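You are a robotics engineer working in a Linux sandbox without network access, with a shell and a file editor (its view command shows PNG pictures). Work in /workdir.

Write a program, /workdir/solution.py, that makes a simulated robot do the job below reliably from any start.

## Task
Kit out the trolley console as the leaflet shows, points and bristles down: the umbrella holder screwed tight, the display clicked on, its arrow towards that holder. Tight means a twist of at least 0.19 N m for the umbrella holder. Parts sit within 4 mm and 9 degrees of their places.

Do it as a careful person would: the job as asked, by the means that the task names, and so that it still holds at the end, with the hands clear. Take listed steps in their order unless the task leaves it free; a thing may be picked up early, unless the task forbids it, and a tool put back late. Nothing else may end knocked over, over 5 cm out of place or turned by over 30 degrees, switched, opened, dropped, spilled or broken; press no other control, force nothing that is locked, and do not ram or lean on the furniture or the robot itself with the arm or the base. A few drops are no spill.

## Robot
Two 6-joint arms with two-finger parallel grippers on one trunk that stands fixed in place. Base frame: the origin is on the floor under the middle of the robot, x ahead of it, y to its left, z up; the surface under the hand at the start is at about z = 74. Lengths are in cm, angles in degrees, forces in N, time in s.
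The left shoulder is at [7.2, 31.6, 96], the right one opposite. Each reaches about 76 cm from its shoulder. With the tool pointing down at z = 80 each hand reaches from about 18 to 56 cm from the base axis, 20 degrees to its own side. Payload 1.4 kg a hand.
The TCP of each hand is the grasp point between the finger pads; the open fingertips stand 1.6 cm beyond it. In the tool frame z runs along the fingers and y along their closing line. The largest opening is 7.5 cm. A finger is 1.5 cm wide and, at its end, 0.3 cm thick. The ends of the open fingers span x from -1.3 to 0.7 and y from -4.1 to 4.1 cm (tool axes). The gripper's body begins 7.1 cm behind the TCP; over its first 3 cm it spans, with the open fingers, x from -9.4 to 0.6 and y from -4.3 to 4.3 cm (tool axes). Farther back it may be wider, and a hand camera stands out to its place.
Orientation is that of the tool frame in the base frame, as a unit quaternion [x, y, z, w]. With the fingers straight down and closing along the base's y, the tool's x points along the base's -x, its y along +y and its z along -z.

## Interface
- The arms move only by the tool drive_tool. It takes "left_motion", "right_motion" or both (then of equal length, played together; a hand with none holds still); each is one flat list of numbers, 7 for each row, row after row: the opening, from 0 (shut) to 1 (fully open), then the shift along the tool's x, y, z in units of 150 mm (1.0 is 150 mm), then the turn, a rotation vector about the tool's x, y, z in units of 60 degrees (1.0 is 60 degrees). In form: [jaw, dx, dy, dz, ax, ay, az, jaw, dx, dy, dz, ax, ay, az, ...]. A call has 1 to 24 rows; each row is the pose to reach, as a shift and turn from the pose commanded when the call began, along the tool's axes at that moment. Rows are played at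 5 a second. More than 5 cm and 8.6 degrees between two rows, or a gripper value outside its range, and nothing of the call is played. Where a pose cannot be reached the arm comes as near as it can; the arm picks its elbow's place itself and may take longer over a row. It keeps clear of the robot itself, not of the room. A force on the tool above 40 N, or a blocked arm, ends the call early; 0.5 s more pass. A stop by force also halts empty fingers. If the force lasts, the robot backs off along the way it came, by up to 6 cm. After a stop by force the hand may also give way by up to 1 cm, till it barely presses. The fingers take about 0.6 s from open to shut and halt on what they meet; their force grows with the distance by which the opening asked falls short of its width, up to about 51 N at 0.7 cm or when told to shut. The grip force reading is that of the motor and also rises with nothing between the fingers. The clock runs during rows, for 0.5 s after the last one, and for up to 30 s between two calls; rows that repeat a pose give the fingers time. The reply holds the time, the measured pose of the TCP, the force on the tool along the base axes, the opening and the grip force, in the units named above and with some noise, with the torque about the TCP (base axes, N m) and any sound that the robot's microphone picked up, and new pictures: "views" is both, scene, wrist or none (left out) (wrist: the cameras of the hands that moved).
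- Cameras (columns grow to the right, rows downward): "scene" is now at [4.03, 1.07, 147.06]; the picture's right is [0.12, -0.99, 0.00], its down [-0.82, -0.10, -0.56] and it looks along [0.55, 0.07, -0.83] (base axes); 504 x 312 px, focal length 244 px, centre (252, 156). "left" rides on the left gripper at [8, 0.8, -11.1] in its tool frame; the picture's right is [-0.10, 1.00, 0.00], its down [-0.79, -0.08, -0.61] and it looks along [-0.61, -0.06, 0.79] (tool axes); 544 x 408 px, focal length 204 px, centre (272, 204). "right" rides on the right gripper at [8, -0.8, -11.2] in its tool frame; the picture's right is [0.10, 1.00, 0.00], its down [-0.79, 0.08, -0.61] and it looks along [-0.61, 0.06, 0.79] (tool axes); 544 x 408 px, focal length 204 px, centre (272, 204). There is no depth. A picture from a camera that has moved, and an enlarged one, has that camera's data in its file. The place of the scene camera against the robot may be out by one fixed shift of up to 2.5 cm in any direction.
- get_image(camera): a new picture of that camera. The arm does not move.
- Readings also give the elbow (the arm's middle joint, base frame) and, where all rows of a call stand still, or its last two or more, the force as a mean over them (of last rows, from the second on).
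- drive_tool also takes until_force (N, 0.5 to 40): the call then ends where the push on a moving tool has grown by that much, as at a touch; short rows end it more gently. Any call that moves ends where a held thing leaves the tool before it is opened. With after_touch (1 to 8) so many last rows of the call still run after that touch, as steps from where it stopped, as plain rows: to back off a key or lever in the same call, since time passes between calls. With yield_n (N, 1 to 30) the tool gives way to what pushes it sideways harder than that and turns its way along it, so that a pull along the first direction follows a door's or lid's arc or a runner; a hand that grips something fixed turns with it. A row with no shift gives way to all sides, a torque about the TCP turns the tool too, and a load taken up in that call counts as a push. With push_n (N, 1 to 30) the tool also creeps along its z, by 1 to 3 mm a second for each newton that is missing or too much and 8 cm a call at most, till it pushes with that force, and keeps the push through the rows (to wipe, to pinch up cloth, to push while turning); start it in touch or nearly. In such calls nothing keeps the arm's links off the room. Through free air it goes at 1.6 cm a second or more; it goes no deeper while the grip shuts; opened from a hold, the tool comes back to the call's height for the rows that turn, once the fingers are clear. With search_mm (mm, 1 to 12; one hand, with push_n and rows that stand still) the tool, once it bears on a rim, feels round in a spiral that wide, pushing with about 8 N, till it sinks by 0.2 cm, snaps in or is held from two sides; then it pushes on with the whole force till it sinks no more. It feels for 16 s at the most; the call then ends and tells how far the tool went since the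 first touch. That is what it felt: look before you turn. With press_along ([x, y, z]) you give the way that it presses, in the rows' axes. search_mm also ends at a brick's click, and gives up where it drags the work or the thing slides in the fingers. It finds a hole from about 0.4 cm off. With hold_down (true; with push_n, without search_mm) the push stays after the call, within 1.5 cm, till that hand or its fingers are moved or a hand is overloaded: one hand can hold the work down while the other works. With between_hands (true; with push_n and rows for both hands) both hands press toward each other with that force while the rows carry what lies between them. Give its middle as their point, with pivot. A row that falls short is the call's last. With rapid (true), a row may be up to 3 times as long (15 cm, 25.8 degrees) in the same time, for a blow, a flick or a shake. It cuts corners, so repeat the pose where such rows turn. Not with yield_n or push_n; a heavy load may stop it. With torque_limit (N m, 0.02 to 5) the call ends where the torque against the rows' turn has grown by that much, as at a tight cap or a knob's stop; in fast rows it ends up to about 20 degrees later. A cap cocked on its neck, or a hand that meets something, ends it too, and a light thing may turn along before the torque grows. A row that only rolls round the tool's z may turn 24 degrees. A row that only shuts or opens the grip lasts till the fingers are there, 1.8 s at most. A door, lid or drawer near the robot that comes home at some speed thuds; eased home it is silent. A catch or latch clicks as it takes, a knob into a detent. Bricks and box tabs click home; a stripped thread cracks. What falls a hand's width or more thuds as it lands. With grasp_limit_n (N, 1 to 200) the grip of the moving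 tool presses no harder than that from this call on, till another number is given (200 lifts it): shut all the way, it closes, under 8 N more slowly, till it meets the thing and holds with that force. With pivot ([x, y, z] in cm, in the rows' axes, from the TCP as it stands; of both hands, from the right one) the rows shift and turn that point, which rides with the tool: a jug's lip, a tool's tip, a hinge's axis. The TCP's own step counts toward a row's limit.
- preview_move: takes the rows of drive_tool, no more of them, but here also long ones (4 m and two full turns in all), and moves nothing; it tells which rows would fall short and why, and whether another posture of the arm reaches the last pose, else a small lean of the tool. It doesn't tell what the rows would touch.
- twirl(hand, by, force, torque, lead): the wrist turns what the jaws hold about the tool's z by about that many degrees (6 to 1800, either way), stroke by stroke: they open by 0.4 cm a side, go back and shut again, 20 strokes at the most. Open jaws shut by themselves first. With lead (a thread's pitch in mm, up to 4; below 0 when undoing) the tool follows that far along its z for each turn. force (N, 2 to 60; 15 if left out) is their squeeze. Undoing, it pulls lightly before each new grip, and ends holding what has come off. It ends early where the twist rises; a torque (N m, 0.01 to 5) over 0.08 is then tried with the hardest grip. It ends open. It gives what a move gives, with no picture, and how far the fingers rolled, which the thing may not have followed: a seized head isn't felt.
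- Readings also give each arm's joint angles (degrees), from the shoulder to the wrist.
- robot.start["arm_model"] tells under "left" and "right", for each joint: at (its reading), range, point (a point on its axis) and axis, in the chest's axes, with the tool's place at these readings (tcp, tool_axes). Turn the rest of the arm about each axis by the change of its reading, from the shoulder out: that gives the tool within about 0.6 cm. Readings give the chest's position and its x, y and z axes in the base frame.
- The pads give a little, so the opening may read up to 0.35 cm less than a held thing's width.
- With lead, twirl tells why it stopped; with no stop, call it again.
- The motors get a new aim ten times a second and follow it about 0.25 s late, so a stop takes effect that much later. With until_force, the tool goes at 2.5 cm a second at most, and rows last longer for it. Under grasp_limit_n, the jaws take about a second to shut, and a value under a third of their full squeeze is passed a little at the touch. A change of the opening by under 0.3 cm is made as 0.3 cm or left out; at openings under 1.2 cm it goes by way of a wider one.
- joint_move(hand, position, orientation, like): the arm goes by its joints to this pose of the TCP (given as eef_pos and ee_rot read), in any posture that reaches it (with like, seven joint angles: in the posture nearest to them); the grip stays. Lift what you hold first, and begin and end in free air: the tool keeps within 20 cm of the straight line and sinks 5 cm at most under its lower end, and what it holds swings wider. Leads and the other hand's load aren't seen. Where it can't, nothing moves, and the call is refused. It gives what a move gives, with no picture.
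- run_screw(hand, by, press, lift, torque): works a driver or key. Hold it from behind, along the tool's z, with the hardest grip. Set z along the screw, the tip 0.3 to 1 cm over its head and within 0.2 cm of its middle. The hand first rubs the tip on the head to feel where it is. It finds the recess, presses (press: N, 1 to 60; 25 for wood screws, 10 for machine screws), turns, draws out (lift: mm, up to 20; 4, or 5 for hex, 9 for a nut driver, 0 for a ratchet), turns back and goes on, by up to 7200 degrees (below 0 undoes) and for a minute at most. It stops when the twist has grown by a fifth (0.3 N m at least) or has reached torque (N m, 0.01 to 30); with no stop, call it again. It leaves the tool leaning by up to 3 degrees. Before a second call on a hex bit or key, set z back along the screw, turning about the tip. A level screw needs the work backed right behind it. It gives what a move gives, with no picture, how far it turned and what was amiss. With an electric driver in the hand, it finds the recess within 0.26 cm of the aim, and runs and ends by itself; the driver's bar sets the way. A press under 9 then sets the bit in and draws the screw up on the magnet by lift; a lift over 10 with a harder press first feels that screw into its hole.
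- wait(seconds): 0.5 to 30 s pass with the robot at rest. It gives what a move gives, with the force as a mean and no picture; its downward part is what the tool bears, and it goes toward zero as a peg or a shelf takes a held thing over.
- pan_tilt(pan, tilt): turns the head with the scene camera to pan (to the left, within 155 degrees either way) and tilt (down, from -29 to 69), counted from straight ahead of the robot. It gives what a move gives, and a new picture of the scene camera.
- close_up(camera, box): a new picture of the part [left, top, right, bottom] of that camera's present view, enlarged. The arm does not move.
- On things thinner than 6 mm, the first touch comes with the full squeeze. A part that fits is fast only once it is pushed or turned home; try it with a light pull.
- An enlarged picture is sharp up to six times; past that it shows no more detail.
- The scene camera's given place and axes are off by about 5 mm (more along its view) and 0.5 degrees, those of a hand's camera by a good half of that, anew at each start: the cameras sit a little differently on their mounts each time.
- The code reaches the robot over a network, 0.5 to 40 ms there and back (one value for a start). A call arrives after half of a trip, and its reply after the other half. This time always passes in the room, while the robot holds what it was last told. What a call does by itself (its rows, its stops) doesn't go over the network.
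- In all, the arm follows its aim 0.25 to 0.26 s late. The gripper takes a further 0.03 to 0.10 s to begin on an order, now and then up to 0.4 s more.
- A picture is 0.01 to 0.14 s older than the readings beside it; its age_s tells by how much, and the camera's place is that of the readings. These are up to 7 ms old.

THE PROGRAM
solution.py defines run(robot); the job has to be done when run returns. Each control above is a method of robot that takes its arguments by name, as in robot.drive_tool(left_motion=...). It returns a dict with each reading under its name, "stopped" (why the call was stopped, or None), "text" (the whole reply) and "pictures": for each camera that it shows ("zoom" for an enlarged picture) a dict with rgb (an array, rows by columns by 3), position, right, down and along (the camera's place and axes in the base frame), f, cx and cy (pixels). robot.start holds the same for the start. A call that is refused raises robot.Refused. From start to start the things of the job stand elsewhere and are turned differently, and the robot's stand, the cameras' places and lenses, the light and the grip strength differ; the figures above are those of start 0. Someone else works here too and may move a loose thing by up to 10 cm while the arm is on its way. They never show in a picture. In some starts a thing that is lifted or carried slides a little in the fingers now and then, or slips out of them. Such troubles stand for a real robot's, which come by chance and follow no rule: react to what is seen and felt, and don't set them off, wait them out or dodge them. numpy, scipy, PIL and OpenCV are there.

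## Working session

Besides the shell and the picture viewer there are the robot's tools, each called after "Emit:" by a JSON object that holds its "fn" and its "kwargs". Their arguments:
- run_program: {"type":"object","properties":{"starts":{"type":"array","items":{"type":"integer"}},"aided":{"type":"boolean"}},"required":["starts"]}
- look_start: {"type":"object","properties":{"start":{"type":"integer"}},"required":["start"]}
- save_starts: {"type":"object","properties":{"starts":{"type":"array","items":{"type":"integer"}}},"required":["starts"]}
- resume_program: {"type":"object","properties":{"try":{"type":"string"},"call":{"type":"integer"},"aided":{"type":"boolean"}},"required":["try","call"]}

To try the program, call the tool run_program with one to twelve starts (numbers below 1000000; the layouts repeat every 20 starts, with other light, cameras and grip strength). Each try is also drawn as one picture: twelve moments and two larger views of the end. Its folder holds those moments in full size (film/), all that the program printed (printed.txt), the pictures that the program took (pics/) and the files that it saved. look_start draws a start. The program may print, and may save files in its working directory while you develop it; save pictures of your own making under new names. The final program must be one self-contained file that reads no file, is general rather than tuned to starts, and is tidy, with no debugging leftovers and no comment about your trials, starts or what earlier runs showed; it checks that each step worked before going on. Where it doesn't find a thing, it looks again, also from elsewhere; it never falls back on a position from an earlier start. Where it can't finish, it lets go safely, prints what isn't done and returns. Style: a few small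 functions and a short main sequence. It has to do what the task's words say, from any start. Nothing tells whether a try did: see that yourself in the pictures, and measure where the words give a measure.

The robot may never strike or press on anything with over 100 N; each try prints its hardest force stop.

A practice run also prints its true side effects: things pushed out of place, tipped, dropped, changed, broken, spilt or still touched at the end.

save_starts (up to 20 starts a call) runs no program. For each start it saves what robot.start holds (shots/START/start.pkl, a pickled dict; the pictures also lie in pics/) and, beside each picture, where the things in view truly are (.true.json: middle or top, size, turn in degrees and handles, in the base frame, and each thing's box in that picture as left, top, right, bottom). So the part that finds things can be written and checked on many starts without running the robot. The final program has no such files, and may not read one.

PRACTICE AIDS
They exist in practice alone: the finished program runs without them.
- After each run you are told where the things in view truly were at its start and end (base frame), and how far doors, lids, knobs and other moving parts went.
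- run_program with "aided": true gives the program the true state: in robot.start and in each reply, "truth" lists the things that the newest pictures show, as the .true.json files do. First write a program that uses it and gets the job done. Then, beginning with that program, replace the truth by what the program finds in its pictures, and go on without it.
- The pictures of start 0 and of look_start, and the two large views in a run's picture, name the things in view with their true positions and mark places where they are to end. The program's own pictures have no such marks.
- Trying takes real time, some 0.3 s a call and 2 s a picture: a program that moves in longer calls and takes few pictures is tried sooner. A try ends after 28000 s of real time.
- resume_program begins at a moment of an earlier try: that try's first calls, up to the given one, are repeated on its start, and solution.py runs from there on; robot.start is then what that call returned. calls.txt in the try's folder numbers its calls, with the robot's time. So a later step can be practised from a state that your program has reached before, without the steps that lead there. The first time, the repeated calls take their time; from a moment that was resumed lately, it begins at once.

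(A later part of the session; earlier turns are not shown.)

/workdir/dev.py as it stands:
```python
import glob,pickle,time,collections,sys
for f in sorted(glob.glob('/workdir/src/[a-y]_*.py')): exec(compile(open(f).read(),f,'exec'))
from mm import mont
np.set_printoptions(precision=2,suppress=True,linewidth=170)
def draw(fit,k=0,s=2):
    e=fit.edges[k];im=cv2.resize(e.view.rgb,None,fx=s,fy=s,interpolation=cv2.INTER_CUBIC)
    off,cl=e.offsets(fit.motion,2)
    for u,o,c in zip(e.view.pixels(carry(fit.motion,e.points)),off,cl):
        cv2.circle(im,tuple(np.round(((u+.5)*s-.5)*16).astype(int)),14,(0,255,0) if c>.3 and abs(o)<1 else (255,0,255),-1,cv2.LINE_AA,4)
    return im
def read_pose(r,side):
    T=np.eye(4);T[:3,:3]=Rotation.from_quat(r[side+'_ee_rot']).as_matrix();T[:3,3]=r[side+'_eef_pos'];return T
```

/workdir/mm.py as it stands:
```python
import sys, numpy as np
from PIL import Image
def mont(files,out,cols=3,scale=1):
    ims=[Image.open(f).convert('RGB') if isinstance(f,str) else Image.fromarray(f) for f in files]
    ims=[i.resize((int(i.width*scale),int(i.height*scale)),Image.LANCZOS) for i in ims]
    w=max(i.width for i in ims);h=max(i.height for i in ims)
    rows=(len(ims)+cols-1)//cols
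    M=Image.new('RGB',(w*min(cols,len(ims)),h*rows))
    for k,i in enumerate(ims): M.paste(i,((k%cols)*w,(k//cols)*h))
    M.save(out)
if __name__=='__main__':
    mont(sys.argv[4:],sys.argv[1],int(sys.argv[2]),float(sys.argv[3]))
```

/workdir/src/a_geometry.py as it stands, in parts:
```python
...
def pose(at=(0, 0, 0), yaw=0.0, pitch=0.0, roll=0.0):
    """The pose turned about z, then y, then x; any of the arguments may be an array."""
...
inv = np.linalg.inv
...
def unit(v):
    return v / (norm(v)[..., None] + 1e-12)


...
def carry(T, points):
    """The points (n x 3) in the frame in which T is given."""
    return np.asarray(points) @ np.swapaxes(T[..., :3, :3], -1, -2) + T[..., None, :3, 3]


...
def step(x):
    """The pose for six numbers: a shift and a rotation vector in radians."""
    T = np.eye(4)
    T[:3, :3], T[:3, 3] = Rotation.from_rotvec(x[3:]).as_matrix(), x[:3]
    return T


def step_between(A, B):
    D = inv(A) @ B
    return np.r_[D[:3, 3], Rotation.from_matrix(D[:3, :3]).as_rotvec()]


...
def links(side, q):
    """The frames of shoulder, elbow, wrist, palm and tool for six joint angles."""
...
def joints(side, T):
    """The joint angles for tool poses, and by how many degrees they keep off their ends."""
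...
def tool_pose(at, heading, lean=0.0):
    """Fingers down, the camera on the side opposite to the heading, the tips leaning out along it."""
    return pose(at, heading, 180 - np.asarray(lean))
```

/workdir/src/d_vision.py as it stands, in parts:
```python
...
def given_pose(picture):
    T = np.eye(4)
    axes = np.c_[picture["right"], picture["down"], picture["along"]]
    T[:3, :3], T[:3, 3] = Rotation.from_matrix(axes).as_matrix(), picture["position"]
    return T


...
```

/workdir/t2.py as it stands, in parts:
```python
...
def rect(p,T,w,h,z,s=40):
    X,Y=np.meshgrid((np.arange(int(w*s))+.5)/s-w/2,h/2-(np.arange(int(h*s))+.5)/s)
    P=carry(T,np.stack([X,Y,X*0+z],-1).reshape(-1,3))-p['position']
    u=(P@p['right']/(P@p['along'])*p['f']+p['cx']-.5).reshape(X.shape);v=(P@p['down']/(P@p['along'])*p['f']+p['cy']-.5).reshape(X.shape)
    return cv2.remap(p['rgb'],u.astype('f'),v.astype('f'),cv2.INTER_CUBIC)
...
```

```bash
cd /workdir && cat > t5.py <<'E'
from dev import *
from scipy.optimize import least_squares
F=pickle.load(open('fits.pkl','rb'))
mode=sys.argv[1]
for s in range(10):
  for side in ('left','right'):
    D=[f for f in F if f['s']==s and f['side']==side]
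    q=np.array([joints(side,f['T'])[0] for f in D]);X=inv(D[0]['T'])@D[0]['C']
    Tt=[f['Ct']@inv(X) for f in D];T0=links(side,q)[-1]
    def res(p,show=False):
        M=links(side,q+p[:6])[-1]
        if mode=='a': M[:,:3,3]=T0[:,:3,3]+(1+p[12])*(M[:,:3,3]-T0[:,:3,3])+p[13:16]
        if mode=='b': M[:,:3,3]=links(side,q+np.r_[p[12:17],0])[-1][:,:3,3]
        M=M@X@step(np.r_[p[6:9],np.radians(p[9:12])])@inv(X)
        r=np.array([np.r_[a[:3,3]-m[:3,3],np.degrees(Rotation.from_matrix(a[:3,:3]@m[:3,:3].T).as_rotvec())] for a,m in zip(Tt,M)])
        if show: return r
        return np.r_[(r/[.1,.1,.1,.3,.3,.3]).ravel(),p[:6]/3,p[6:9]/.3,p[9:12]/.3,p[12:]/2]
    o=least_squares(res,np.zeros(17)+.01)
    print(s,side[0],'dq',o.x[:6],'he',o.x[6:9],'x',o.x[12:],'res',res(o.x,1).std(0))
E
python3 t5.py a; python3 t5.py b
```

```text
0 l dq [-0.48  0.2   0.12 -0.69 -1.72 -0.87] he [ 0.18  0.07 -0.67] x [-0.09 -0.24 -0.11 -0.01  0.  ] res [0.04 0.08 0.05 0.26 0.14 0.23]
0 r dq [-0.28  0.45 -0.12 -0.19 -0.63 -5.17] he [ 0.31  0.01 -0.63] x [ 1.42 -0.32  0.5   0.13  0.  ] res [0.12 0.1  0.17 0.35 0.27 0.27]
1 l dq [ 0.1   0.53  0.04  0.72  0.27 -1.75] he [0.28 0.11 0.26] x [0.51 0.51 0.11 0.33 0.  ] res [0.05 0.09 0.06 0.23 0.11 0.16]
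1 r dq [ 0.07  1.9   3.25 -9.16  0.99 -2.49] he [ 0.34  0.02 -0.41] x [-0.12 -1.86  0.26  2.5   0.  ] res [0.16 0.09 0.11 0.29 0.25 0.21]
2 l dq [-0.49  0.41 -0.21  2.02 -2.43  0.25] he [-0.15  0.18 -0.31] x [ 0.18  0.83 -0.39 -0.18  0.  ] res [0.06 0.11 0.06 0.32 0.23 0.17]
2 r dq [ 0.13  1.25  2.96 -9.78 -0.06  2.38] he [-0.17  0.46 -0.35] x [-0.07 -2.18 -0.33  1.83  0.  ] res [0.18 0.13 0.14 0.24 0.31 0.19]
3 l dq [ 0.34  0.84  0.27 -3.43  0.19 -0.5 ] he [-0.02 -0.07 -0.3 ] x [-0.09 -1.03 -0.16  0.55  0.  ] res [0.2  0.2  0.11 0.11 0.14 0.31]
3 r dq [ 0.43  2.35 -4.09  6.73  1.48 -1.49] he [ 0.19  0.35 -0.24] x [ 0.58  1.67 -0.16 -0.62  0.  ] res [0.21 0.26 0.24 0.3  0.52 0.32]
4 l dq [ 0.12  0.62 -0.3  -0.43  0.6  -3.21] he [ 0.04  0.28 -0.15] x [ 0.86 -0.48  0.62  0.22  0.  ] res [0.06 0.1  0.1  0.21 0.13 0.28]
4 r dq [ 0.15  0.73  1.43 -4.86  1.79 -0.28] he [0.12 0.3  0.15] x [-0.05 -1.31  0.31  0.87  0.  ] res [0.24 0.23 0.19 0.27 0.27 0.34]
5 l dq [ 0.67  0.84  0.13 -0.04  1.9   1.08] he [-0.12 -0.04  0.98] x [0.43 0.02 0.12 0.72 0.  ] res [0.06 0.08 0.09 0.16 0.17 0.16]
5 r dq [-0.73  1.13 -2.1   0.3  -1.29 -1.34] he [0.12 0.14 0.28] x [-0.43 -0.39  0.13 -0.63  0.  ] res [0.07 0.12 0.12 0.26 0.2  0.23]
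6 l dq [-0.1   0.42  0.3  -1.59 -1.08 -1.09] he [-0.12  0.44  0.08] x [-0.14 -0.47 -0.2   0.18  0.  ] res [0.06 0.08 0.07 0.22 0.18 0.26]
6 r dq [ 0.7   0.06  1.91 -3.17  2.28 -1.56] he [ 0.12  0.22 -0.4 ] x [-0.35 -0.53  0.18  1.    0.  ] res [0.17 0.12 0.26 0.42 0.63 0.21]
7 l dq [-0.18  0.37 -0.41  1.44 -0.79  0.69] he [ 0.02  0.27 -0.11] x [ 0.58  0.53 -0.24 -0.25  0.  ] res [0.06 0.09 0.08 0.22 0.19 0.2 ]
7 r dq [ 0.22  1.21 -0.6  -1.14  0.86 -0.12] he [ 0.01  0.11 -0.18] x [-0.11 -0.53 -0.12  0.27  0.  ] res [0.05 0.08 0.07 0.31 0.15 0.17]
8 l dq [ 0.25  0.52 -0.03  0.57  0.92 -0.35] he [-0.    0.07  0.53] x [1.17 0.53 0.17 0.25 0.  ] res [0.06 0.1  0.09 0.48 0.17 0.42]
8 r dq [-0.24  0.8  -7.07 13.43 -1.13  0.25] he [-0.21  0.73 -0.01] x [ 0.27  3.13 -0.12 -4.85  0.  ] res [0.19 0.15 0.21 0.13 0.3  0.56]
9 l dq [ 0.28  1.4  -4.54  8.23 -1.55 -2.6 ] he [-0.22  0.27 -0.04] x [ 0.16  1.35 -0.21 -1.93  0.  ] res [0.14 0.14 0.09 0.17 0.26 0.36]
9 r dq [-0.6   0.85 -0.16  1.02 -1.68 -1.32] he [0.15 0.5  0.26] x [ 0.21  0.45 -0.03  0.16  0.  ] res [0.05 0.07 0.1  0.13 0.18 0.22]
0 l dq [-0.22 -0.13 -0.13 -0.13 -1.67 -0.66] he [ 0.12  0.15 -0.73] x [-0.77  0.07  0.47 -0.57 -1.96] res [0.04 0.09 0.05 0.26 0.13 0.23]
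0 r dq [-0.81 -0.14 -0.14 -0.14 -0.77 -5.84] he [-0.5  -0.05 -0.57] x [-0.08  0.97 -0.7   0.23 -1.46] res [0.16 0.11 0.18 0.32 0.21 0.27]
1 l dq [ 0.21  0.43  0.43  0.43  0.27 -1.7 ] he [0.1  0.13 0.24] x [ 0.59  0.92 -0.65  0.63  0.86] res [0.07 0.13 0.08 0.22 0.11 0.16]
1 r dq [-0.2  -1.35 -1.35 -1.35  0.98 -2.79] he [ 0.03  0.09 -0.42] x [ 1.02 -0.52  0.48 -1.65  0.05] res [0.19 0.34 0.22 0.28 0.25 0.21]
2 l dq [-0.14  0.7   0.7   0.7  -2.49  0.61] he [-0.08  0.   -0.13] x [ 0.68  0.93 -0.9   1.06  0.12] res [0.07 0.19 0.16 0.32 0.23 0.18]
2 r dq [-0.08 -1.86 -1.86 -1.86 -0.04  2.23] he [-0.03  0.98 -0.99] x [ 2.97 -0.17  1.8  -3.85  4.62] res [0.23 0.46 0.35 0.26 0.29 0.19]
3 l dq [ 0.59 -0.77 -0.77 -0.77  0.21 -0.3 ] he [-0.03  0.07 -0.44] x [-0.15 -0.24  0.84 -1.59  0.65] res [0.19 0.25 0.14 0.11 0.13 0.31]
3 r dq [-0.51  1.66  1.66  1.66  1.47 -2.42] he [-0.15  0.15  0.  ] x [-1.43  4.41 -6.12  6.85 -2.51] res [0.21 0.39 0.26 0.28 0.52 0.32]
4 l dq [ 0.13 -0.1  -0.1  -0.1   0.52 -3.26] he [-0.34  0.59 -0.26] x [ 0.35  1.18 -0.89  1.21  0.57] res [0.1  0.12 0.08 0.18 0.14 0.28]
4 r dq [-0.17 -0.89 -0.89 -0.89  1.74 -0.57] he [ 0.13  0.64 -0.14] x [ 1.51 -0.03  0.99 -1.71  3.48] res [0.25 0.28 0.21 0.28 0.27 0.34]
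5 l dq [0.96 0.32 0.32 0.32 1.93 1.38] he [ 0.01 -0.01  0.93] x [ 1.13  0.5  -0.02  0.34  2.88] res [0.07 0.08 0.09 0.16 0.15 0.16]
5 r dq [-1.43 -0.24 -0.24 -0.24 -1.27 -2.  ] he [0.04 0.2  0.21] x [-0.38  1.06 -0.35  0.02 -1.46] res [0.08 0.11 0.1  0.24 0.22 0.23]
6 l dq [ 0.09 -0.27 -0.27 -0.27 -1.03 -0.91] he [-0.11  0.57  0.02] x [-0.57  0.05  0.54 -0.73 -0.98] res [0.07 0.08 0.1  0.22 0.18 0.26]
6 r dq [-1.01 -0.39 -0.39 -0.39  1.75 -3.07] he [-0.03  0.27 -0.45] x [ 0.74 -1.21  1.29 -0.91  1.2 ] res [0.15 0.18 0.24 0.43 0.55 0.19]
7 l dq [ 0.38  0.46  0.46  0.46 -0.65  1.19] he [ 0.11  0.13 -0.01] x [ 0.17  0.89 -0.72  1.01 -0.05] res [0.08 0.11 0.1  0.21 0.2  0.19]
7 r dq [-0.31 -0.21 -0.21 -0.21  0.74 -0.6 ] he [ 0.    0.15 -0.23] x [ 0.42  0.66 -0.46  0.2   1.24] res [0.06 0.14 0.06 0.29 0.16 0.17]
8 l dq [1.14 0.35 0.35 0.35 0.99 0.47] he [ 0.05 -0.02  0.6 ] x [ 1.18  1.14 -0.74  0.92  2.8 ] res [0.1  0.14 0.1  0.43 0.2  0.42]
8 r dq [-0.35  2.39  2.39  2.39 -1.18  0.15] he [-0.32 -0.27  1.45] x [-2.37  3.26 -4.89  8.02 -2.82] res [0.41 0.41 0.32 0.13 0.29 0.56]
9 l dq [-0.01  1.69  1.69  1.69 -1.63 -2.87] he [-0.5  -0.48  0.26] x [ 1.37  2.66 -3.96  4.87  0.22] res [0.21 0.19 0.16 0.17 0.25 0.36]
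9 r dq [ 0.03  0.57  0.57  0.57 -1.55 -0.79] he [0.04 0.44 0.27] x [-1.23  1.15 -0.56  0.58 -2.98] res [0.05 0.08 0.11 0.12 0.17 0.22]
```

```bash
cd /workdir && cat t1.py t2.py t3.py; ls shots/0 shots/0/pics; python3 -c "
import json
t=json.load(open('shots/0/pics/000_scene.true.json'));print(str(t)[:1200])"
```

```text
exec(open('src/a_geometry.py').read())
import pickle
np.set_printoptions(precision=2,suppress=True,linewidth=160)
for s in (0,3,7):
  st=pickle.load(open(f'shots/{s}/start.pkl','rb'))
  for side in ('left','right'):
    T=np.eye(4);T[:3,:3]=Rotation.from_quat(st[side+'_ee_rot']).as_matrix();T[:3,3]=st[side+'_eef_pos']
    q,sl=joints(side,T);p=st['pictures'][side]
    C=np.eye(4);C[:3]=np.c_[p['right'],p['down'],p['along'],p['position']]
    print(q,st[side+'_joint angles'],np.round(gap_between(links(side,q)[-1],T),3),step_between(T,C)*[1,1,1,57.3,57.3,57.3])
exec(open('src/a_geometry.py').read())
import pickle, collections
from mm import mont
np.set_printoptions(precision=2,suppress=True,linewidth=160)
def rect(p,T,w,h,z,s=40):
    X,Y=np.meshgrid((np.arange(int(w*s))+.5)/s-w/2,h/2-(np.arange(int(h*s))+.5)/s)
    P=carry(T,np.stack([X,Y,X*0+z],-1).reshape(-1,3))-p['position']
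    u=(P@p['right']/(P@p['along'])*p['f']+p['cx']-.5).reshape(X.shape);v=(P@p['down']/(P@p['along'])*p['f']+p['cy']-.5).reshape(X.shape)
    return cv2.remap(p['rgb'],u.astype('f'),v.astype('f'),cv2.INTER_CUBIC)
if __name__=='__main__':
  ims=[]
  loc=collections.defaultdict(list)
  for s in range(10):
    B,log=pickle.load(open(f'runs/006_start{s}/log.pkl','rb'))
    im=rect(log[0][1]['pictures']['scene'],pose([55,0,74],-90),150,90,0,4)
    for x in range(10,100,10): cv2.line(im,(0,(100-x)*4),(600,(100-x)*4),(0,0,255) if x!=30 else (255,0,0))
    cv2.line(im,(300,0),(300,360),(0,0,255))
    for sd in SHOULDER: cv2.circle(im,(int(300-SHOULDER[sd][1]*4),94*4),50*4,(0,255,0))
    ims.append(im)
    th={(t['name'],tuple(t['centre'])):t for n,r in log for t in r['truth']}
    for b in ('tee block','gear block'):
        for k,t in th.items():
            if k[0]==b:
                T=pose([*t['centre'][:2],74],t['yaw'])
                for k2,t2 in th.items():
                    v=carry(inv(T),[t2['centre']])[0]
                    if abs(v[0])<9.5 and abs(v[1])<12: loc[(b,k2[0],tuple(np.round(v[:2]/2.2+.13)))].append([*v,t2['yaw']-t['yaw'],*t2['size']])
    if s==0: print({k[0] for k in th})
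  for k,v in sorted(loc.items()): print(k[:2],len(v),np.mean(v,0))
  mont(ims,'pics/a.png',3)
  B,log=pickle.load(open(f'runs/006_start2/log.pkl','rb'))
  mont([r['pictures'][n.split()[0]]['rgb'] for n,r in log[10:18]+log[-4:]],'pics/b.png',3,1.1)
from t2 import *
from scipy import ndimage as ni
B,log=pickle.load(open(f'runs/006_start0/log.pkl','rb'))
p=log[1][1]['pictures']['zoom']
im=rect(p,B['console'],32,22,3.5,50)
for x in range(-16,17): cv2.line(im,((x+16)*50,0),((x+16)*50,1100),(0,255,0) if x%5 else (255,255,0))
for y in range(-11,12): cv2.line(im,(0,(11-y)*50),(1600,(11-y)*50),(0,255,0) if y%5 else (255,255,0))
mont([im],'pics/a.png')
shots/0:
pics
start.pkl

shots/0/pics:
000_left.json
000_left.png
000_left.true.json
000_right.json
000_right.png
000_right.true.json
000_scene.json
000_scene.png
000_scene.true.json
{'time_s': 0.0, 'things': [{'name': 'trolley console', 'centre': [54.5, 10.0, 76.4], 'size': [27.0, 17.6, 4.9], 'yaw': -90.0, 'tilt': 0, 'foot_top_z': [74.0, 78.9], 'box': [200, 124, 266, 174]}, {'name': 'match ball', 'centre': [55.8, 34.0, 78.0], 'size': [4.3, 4.3, 4.3], 'yaw': -166.0, 'tilt': 20, 'foot_top_z': [75.3, 80.7], 'box': [170, 129, 182, 141]}, {'name': 'match ball', 'centre': [52.8, 46.1, 78.0], 'size': [4.3, 4.3, 4.3], 'yaw': -116.0, 'tilt': 36, 'foot_top_z': [74.5, 81.5], 'box': [134, 132, 147, 144]}, {'name': 'match ball', 'centre': [54.3, 40.0, 78.0], 'size': [4.3, 4.3, 4.3], 'yaw': -66.0, 'tilt': 62, 'foot_top_z': [74.5, 81.5], 'box': [152, 131, 165, 143]}, {'name': 'long tee', 'centre': [36.4, 42.4, 77.9], 'size': [1.1, 1.1, 7.0], 'yaw': -76.0, 'tilt': 0, 'foot_top_z': [74.4, 81.4]}, {'name': 'long tee', 'centre': [38.5, 33.9, 77.9], 'size': [1.1, 1.1, 7.0], 'yaw': -76.0, 'tilt': 0, 'foot_top_z': [74.4, 81.4]}, {'name': 'long tee', 'centre':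 [39.5, 29.6, 77.9], 'size': [1.1, 1.1, 7.0], 'yaw': -76.0, 'tilt': 0, 'foot_top_z': [74.4, 81.4]}, {'name': 'long tee', 'centre': [41.8, 39.2, 77.9], 'size': [1.1, 1.1, 7.0], 'yaw': -76.0, 'tilt': 0, 'foot_top_z': [74.4, 81.4]
```

View /workdir/pics/a.png

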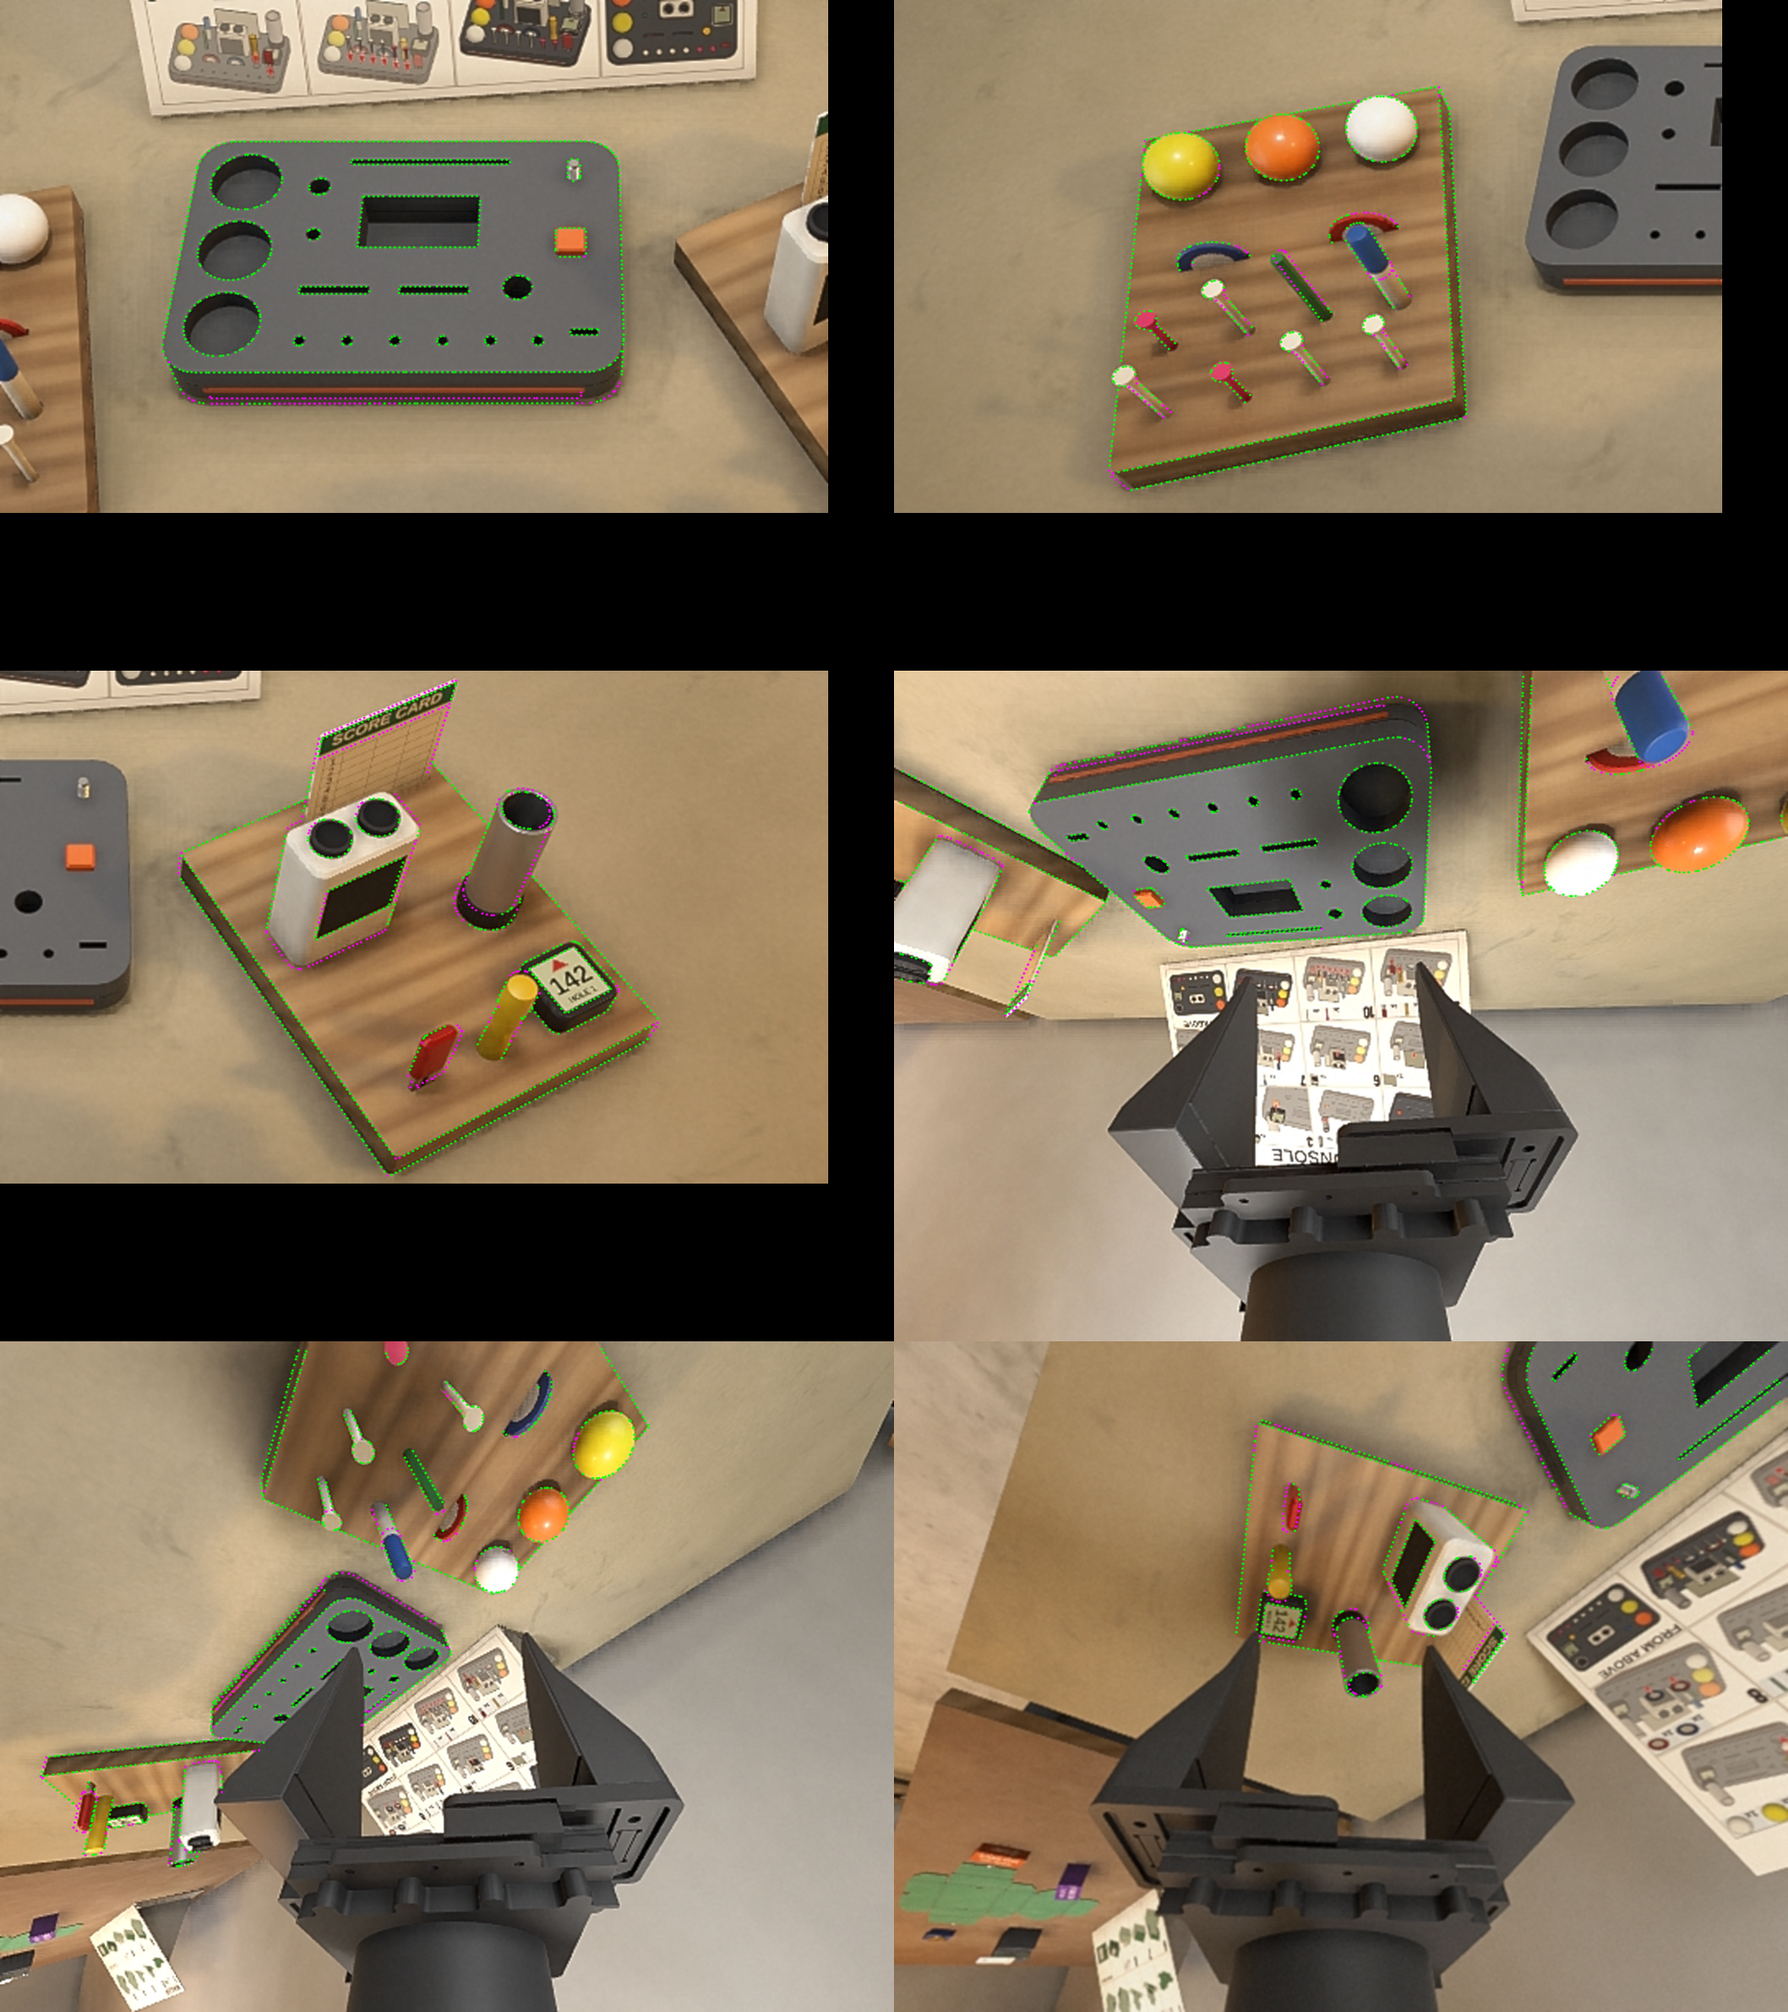

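```bash
cd /workdir && cat src/a_geometry.py > solution.py && cat >> solution.py <<'E'
import pickle
def run(robot):
    log=[]
    def jm(side,T):
        try:
            return robot.joint_move(hand=side,position=T[:3,3].tolist(),orientation=Rotation.from_matrix(T[:3,:3]).as_quat().tolist())
        except robot.Refused as e: print('refused',side,joints(side,T),e)
    def jaw(side,w): return robot.drive_tool(**{side+'_motion':[w/7.5,0,0,0,0,0,0]*4})
    def snap(n,r,im): log.append((n,{**r,'pictures':im['pictures']}))
    park={'left':tool_pose([22,50,100],50,10),'right':tool_pose([22,-50,100],-50,10)}
    for s in park: jm(s,park[s])
    p=robot.pan_tilt(pan=0,tilt=56)['pictures']['scene']
    eye=np.array(p['position'])
    for side,sg in (('right',1),('left',-1)):
        jm(side,tool_pose([45,-sg*50,100],-sg*25,10))
        for w in (7.5,5,2.5,0):
            r=jaw(side,w);snap(f'wrist {side} {w}',r,robot.get_image(camera=side))
        if side=='right':
          at=np.array([42,sg*5,108.]);v=unit(at-[0,sg*5,0]-eye);z=np.array([0,sg,0.]);z=unit(z-v*(v@z))
          for roll in (0,90,-90):
            T=np.eye(4);T[:3]=np.c_[-v,np.cross(z,-v),z,at];T=T@pose(yaw=roll)
            if jm(side,T) is None: continue
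            for w in (0,7.5):
                r=jaw(side,w)
                d=carry(T,[[-1,0,-9]])[0]-eye;u=np.array([d@p['right'],d@p['down']])/(d@p['along'])*p['f']+[p['cx'],p['cy']];h=20*p['f']/(d@p['along'])
                snap(f'scene {side} {roll} {w}',r,robot.close_up(camera='scene',box=[float(x) for x in (u[0]-h,u[1]-h*.62,u[0]+h,u[1]+h*.62)]))
        jm(side,park[side])
    pickle.dump(log,open('log.pkl','wb'))
    print(' '*3000)
E
```

```text
(no output)
```

Emit:
{"fn": "run_program", "kwargs": {"starts": [7], "aided": true}}

```text
start 7: the program ran to its end; ended at 26 s after 30 calls; force stops 0; side effects: none; picture: runs/007_start7/film.png
truly, at the start (base frame, cm): trolley console middle [60.7, -6.4, 76.4], turned 104.0 degrees; match ball middle [56.9, 17.0, 78.0], turned 180.0 degrees; match ball middle [57.0, 29.4, 78.0], turned -130.0 degrees; match ball middle [57.0, 23.2, 78.0], turned -80.0 degrees; long tee middle [40.2, 29.8, 77.9], turned -90.0 degrees; long tee middle [40.2, 21.0, 77.9], turned -90.0 degrees; long tee middle [40.1, 16.6, 77.9], turned -90.0 degrees; long tee middle [44.7, 25.4, 77.9], turned -90.0 degrees; short tee middle [40.2, 25.4, 77.1], turned -90.0 degrees; short tee middle [44.7, 29.8, 77.1], turned -90.0 degrees; score pencil middle [44.6, 21.1, 78.9], turned -90.0 degrees; marker pen middle [44.6, 16.6, 79.2], turned -90.0 degrees; marker chip middle [50.2, 18.8, 76.4], turned -90.0 degrees; marker chip middle [50.2, 27.8, 76.4], turned -90.0 degrees; pitch fork middle [54.0, -29.7, 78.2], turned -115.0 degrees; groove cleaner middle [51.8, -34.2, 78.9], turned -115.0 degrees
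truly, at the end (base frame, cm): trolley console middle [60.7, -6.4, 76.4], turned 104.0 degrees; match ball middle [56.9, 17.0, 78.0], turned 180.0 degrees; match ball middle [57.0, 29.4, 78.0], turned -130.0 degrees; match ball middle [57.0, 23.2, 78.0], turned -80.0 degrees; long tee middle [44.7, 25.4, 77.9], turned -90.0 degrees; short tee middle [44.7, 29.8, 77.1], turned -90.0 degrees; score pencil middle [44.6, 21.1, 78.9], turned -90.0 degrees; marker pen middle [44.6, 16.6, 79.2], turned -90.0 degrees; marker chip middle [50.2, 18.8, 76.4], turned -90.0 degrees; marker chip middle [50.2, 27.8, 76.4], turned -90.0 degrees; pitch fork middle [54.0, -29.7, 78.2], turned -115.0 degrees; groove cleaner middle [51.8, -34.2, 78.9], turned -115.0 degrees; laser finder middle [63.9, -35.7, 81.5], turned -115.0 degrees; score card middle [67.1, -45.7, 79.9], turned -115.0 degrees; distance display middle [50.1, -40.0, 77.2], turned -115.0 degrees; umbrella holder middle [56.8, -43.1, 81.1], turned -115.0 degrees
```

```bash
cd /workdir && cat > t7.py <<'E'
from dev import *
from t2 import rect
log=pickle.load(open('runs/007_start7/log.pkl','rb'))
print([n for n,r in log])
ims=[]
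for n,r in log:
    if n.startswith('scene'):
        p=dict(r['pictures']['zoom']);p['position']=np.array(p['position'])+[-.35,-.5,-.92]
        T=read_pose(r,'right');roll=n.split()[2]
        if roll=='0': P=T@pose([0,0,-8])@np.array([[0,0,1,0],[0,1,0,0],[1,0,0,0],[0,0,0,1.]])
        else: P=T@pose([0,0,-8])@np.array([[0,1,0,0],[0,0,1,0],[1,0,0,0],[0,0,0,1.]])
        s=32;im=rect(p,P,26,22,0,s);im=(255*(im/255.)**.6).astype('u1')
        for x in range(-21,6): cv2.line(im,((x+21)*s,0),((x+21)*s,22*s),(0,160,0) if x%5 else (255,255,0))
        for y in range(-11,12): cv2.line(im,(0,(11-y)*s),(26*s,(11-y)*s),(0,160,0) if y%5 else (255,255,0))
        ims.append(im)
mont(ims[:4],'pics/a.png',2)
E
python3 t7.py
```

```text
['wrist right 7.5', 'wrist right 5', 'wrist right 2.5', 'wrist right 0', 'scene right -90 0', 'scene right -90 7.5', 'wrist left 7.5', 'wrist left 5', 'wrist left 2.5', 'wrist left 0']
```

View /workdir/pics/a.png

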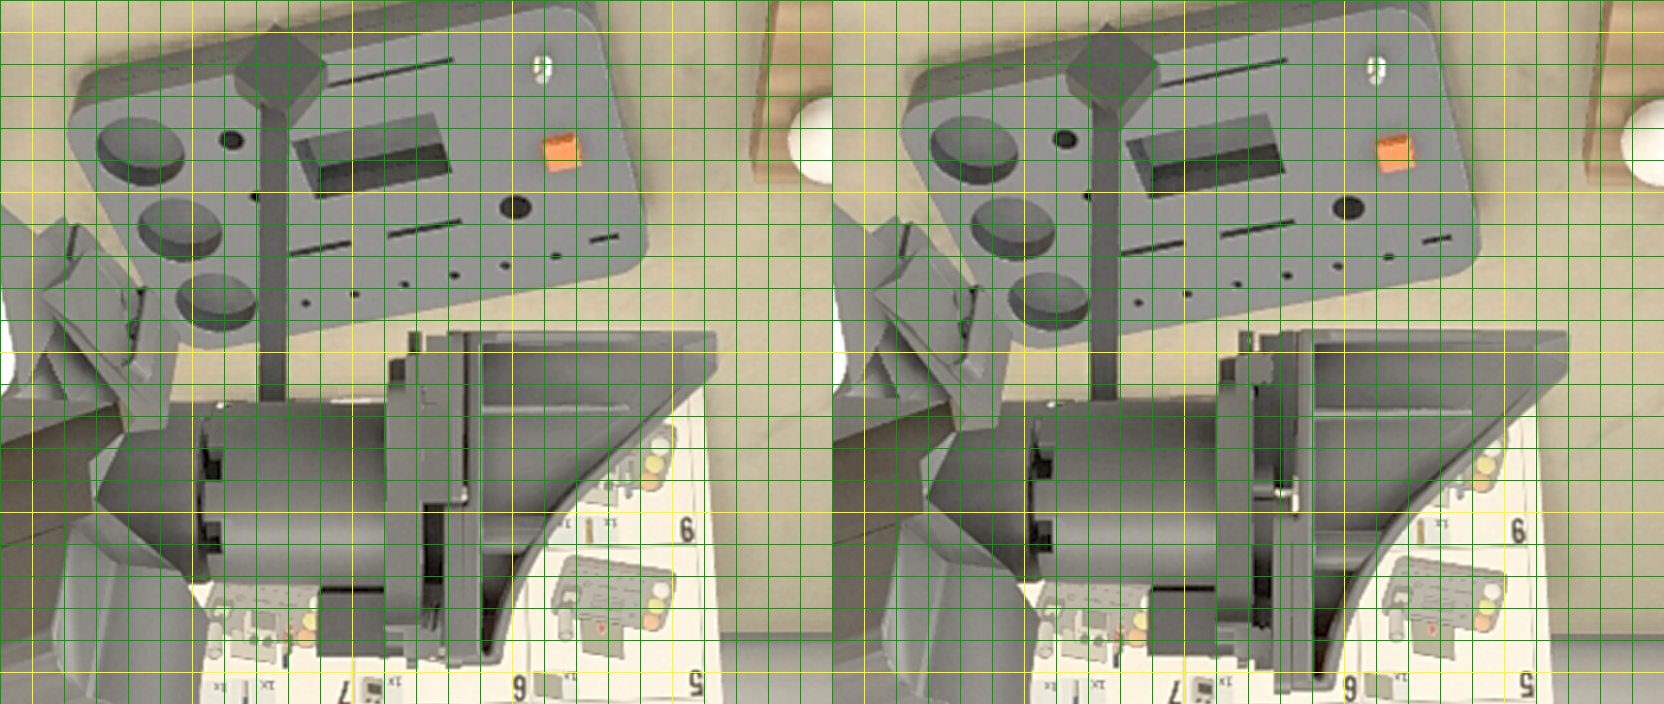

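```bash
cd /workdir && cat > t7.py <<'E'
from dev import *
from t2 import rect
log=pickle.load(open('runs/007_start7/log.pkl','rb'))
ims=[]
def one(r,side):
        p=r['pictures'][side]
        T=read_pose(r,side)
        P=T@pose([0.6,0,-3])@np.array([[0,0,1,0],[1,0,0,0],[0,1,0,0],[0,0,0,1.]])
        s=40;im=rect(p,P,16,12,0,s);return (255*(im/255.)**.6)
def grid(im):
        im=im.astype('u1');s=40
        for x in range(-8,9): cv2.line(im,((x+8)*s,0),((x+8)*s,22*s),(0,160,0) if x%5 else (255,255,0))
        for y in range(-9,4): cv2.line(im,(0,(3-y)*s),(26*s,(3-y)*s),(0,160,0) if y%5 else (255,255,0))
        return im
for n,r in log:
    if n.startswith('wrist right'): ims.append(grid(one(r,'right')))
S=[pickle.load(open(f'shots/{s}/start.pkl','rb')) for s in range(20)]
for side in ('left','right'): ims.append(grid(np.median([one(r,side) for r in S],0)))
print([ (round(r['pictures']['left']['f']),round(r['pictures']['scene']['f'])) for r in S])
print(np.array([step_between(read_pose(r,'left'),given_pose(r['pictures']['left']))*[1,1,1,57.3,57.3,57.3] for r in S[:8]]))
mont(ims,'pics/a.png',3,.9)
E
python3 t7.py
```

```text
[(204, 244), (204, 236), (204, 187), (204, 236), (204, 259), (204, 228), (204, 205), (204, 224), (204, 198), (204, 216), (204, 247), (204, 196), (204, 236), (204, 193), (204, 246), (204, 218), (204, 188), (204, 214), (204, 245), (204, 220)]
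[[  8.15   0.87 -11.19 -28.46 -31.39  91.66]
 [  8.14   0.87 -11.22 -28.39 -31.45  91.87]
 [  8.11   0.87 -11.23 -28.43 -31.32  91.72]
 [  8.14   0.91 -11.22 -28.54 -31.48  91.78]
 [  8.16   0.91 -11.21 -28.52 -31.37  91.7 ]
 [  8.16   0.9  -11.22 -28.45 -31.39  91.75]
 [  8.16   0.88 -11.2  -28.56 -31.36  91.83]
 [  8.13   0.88 -11.22 -28.46 -31.44  91.81]]
```

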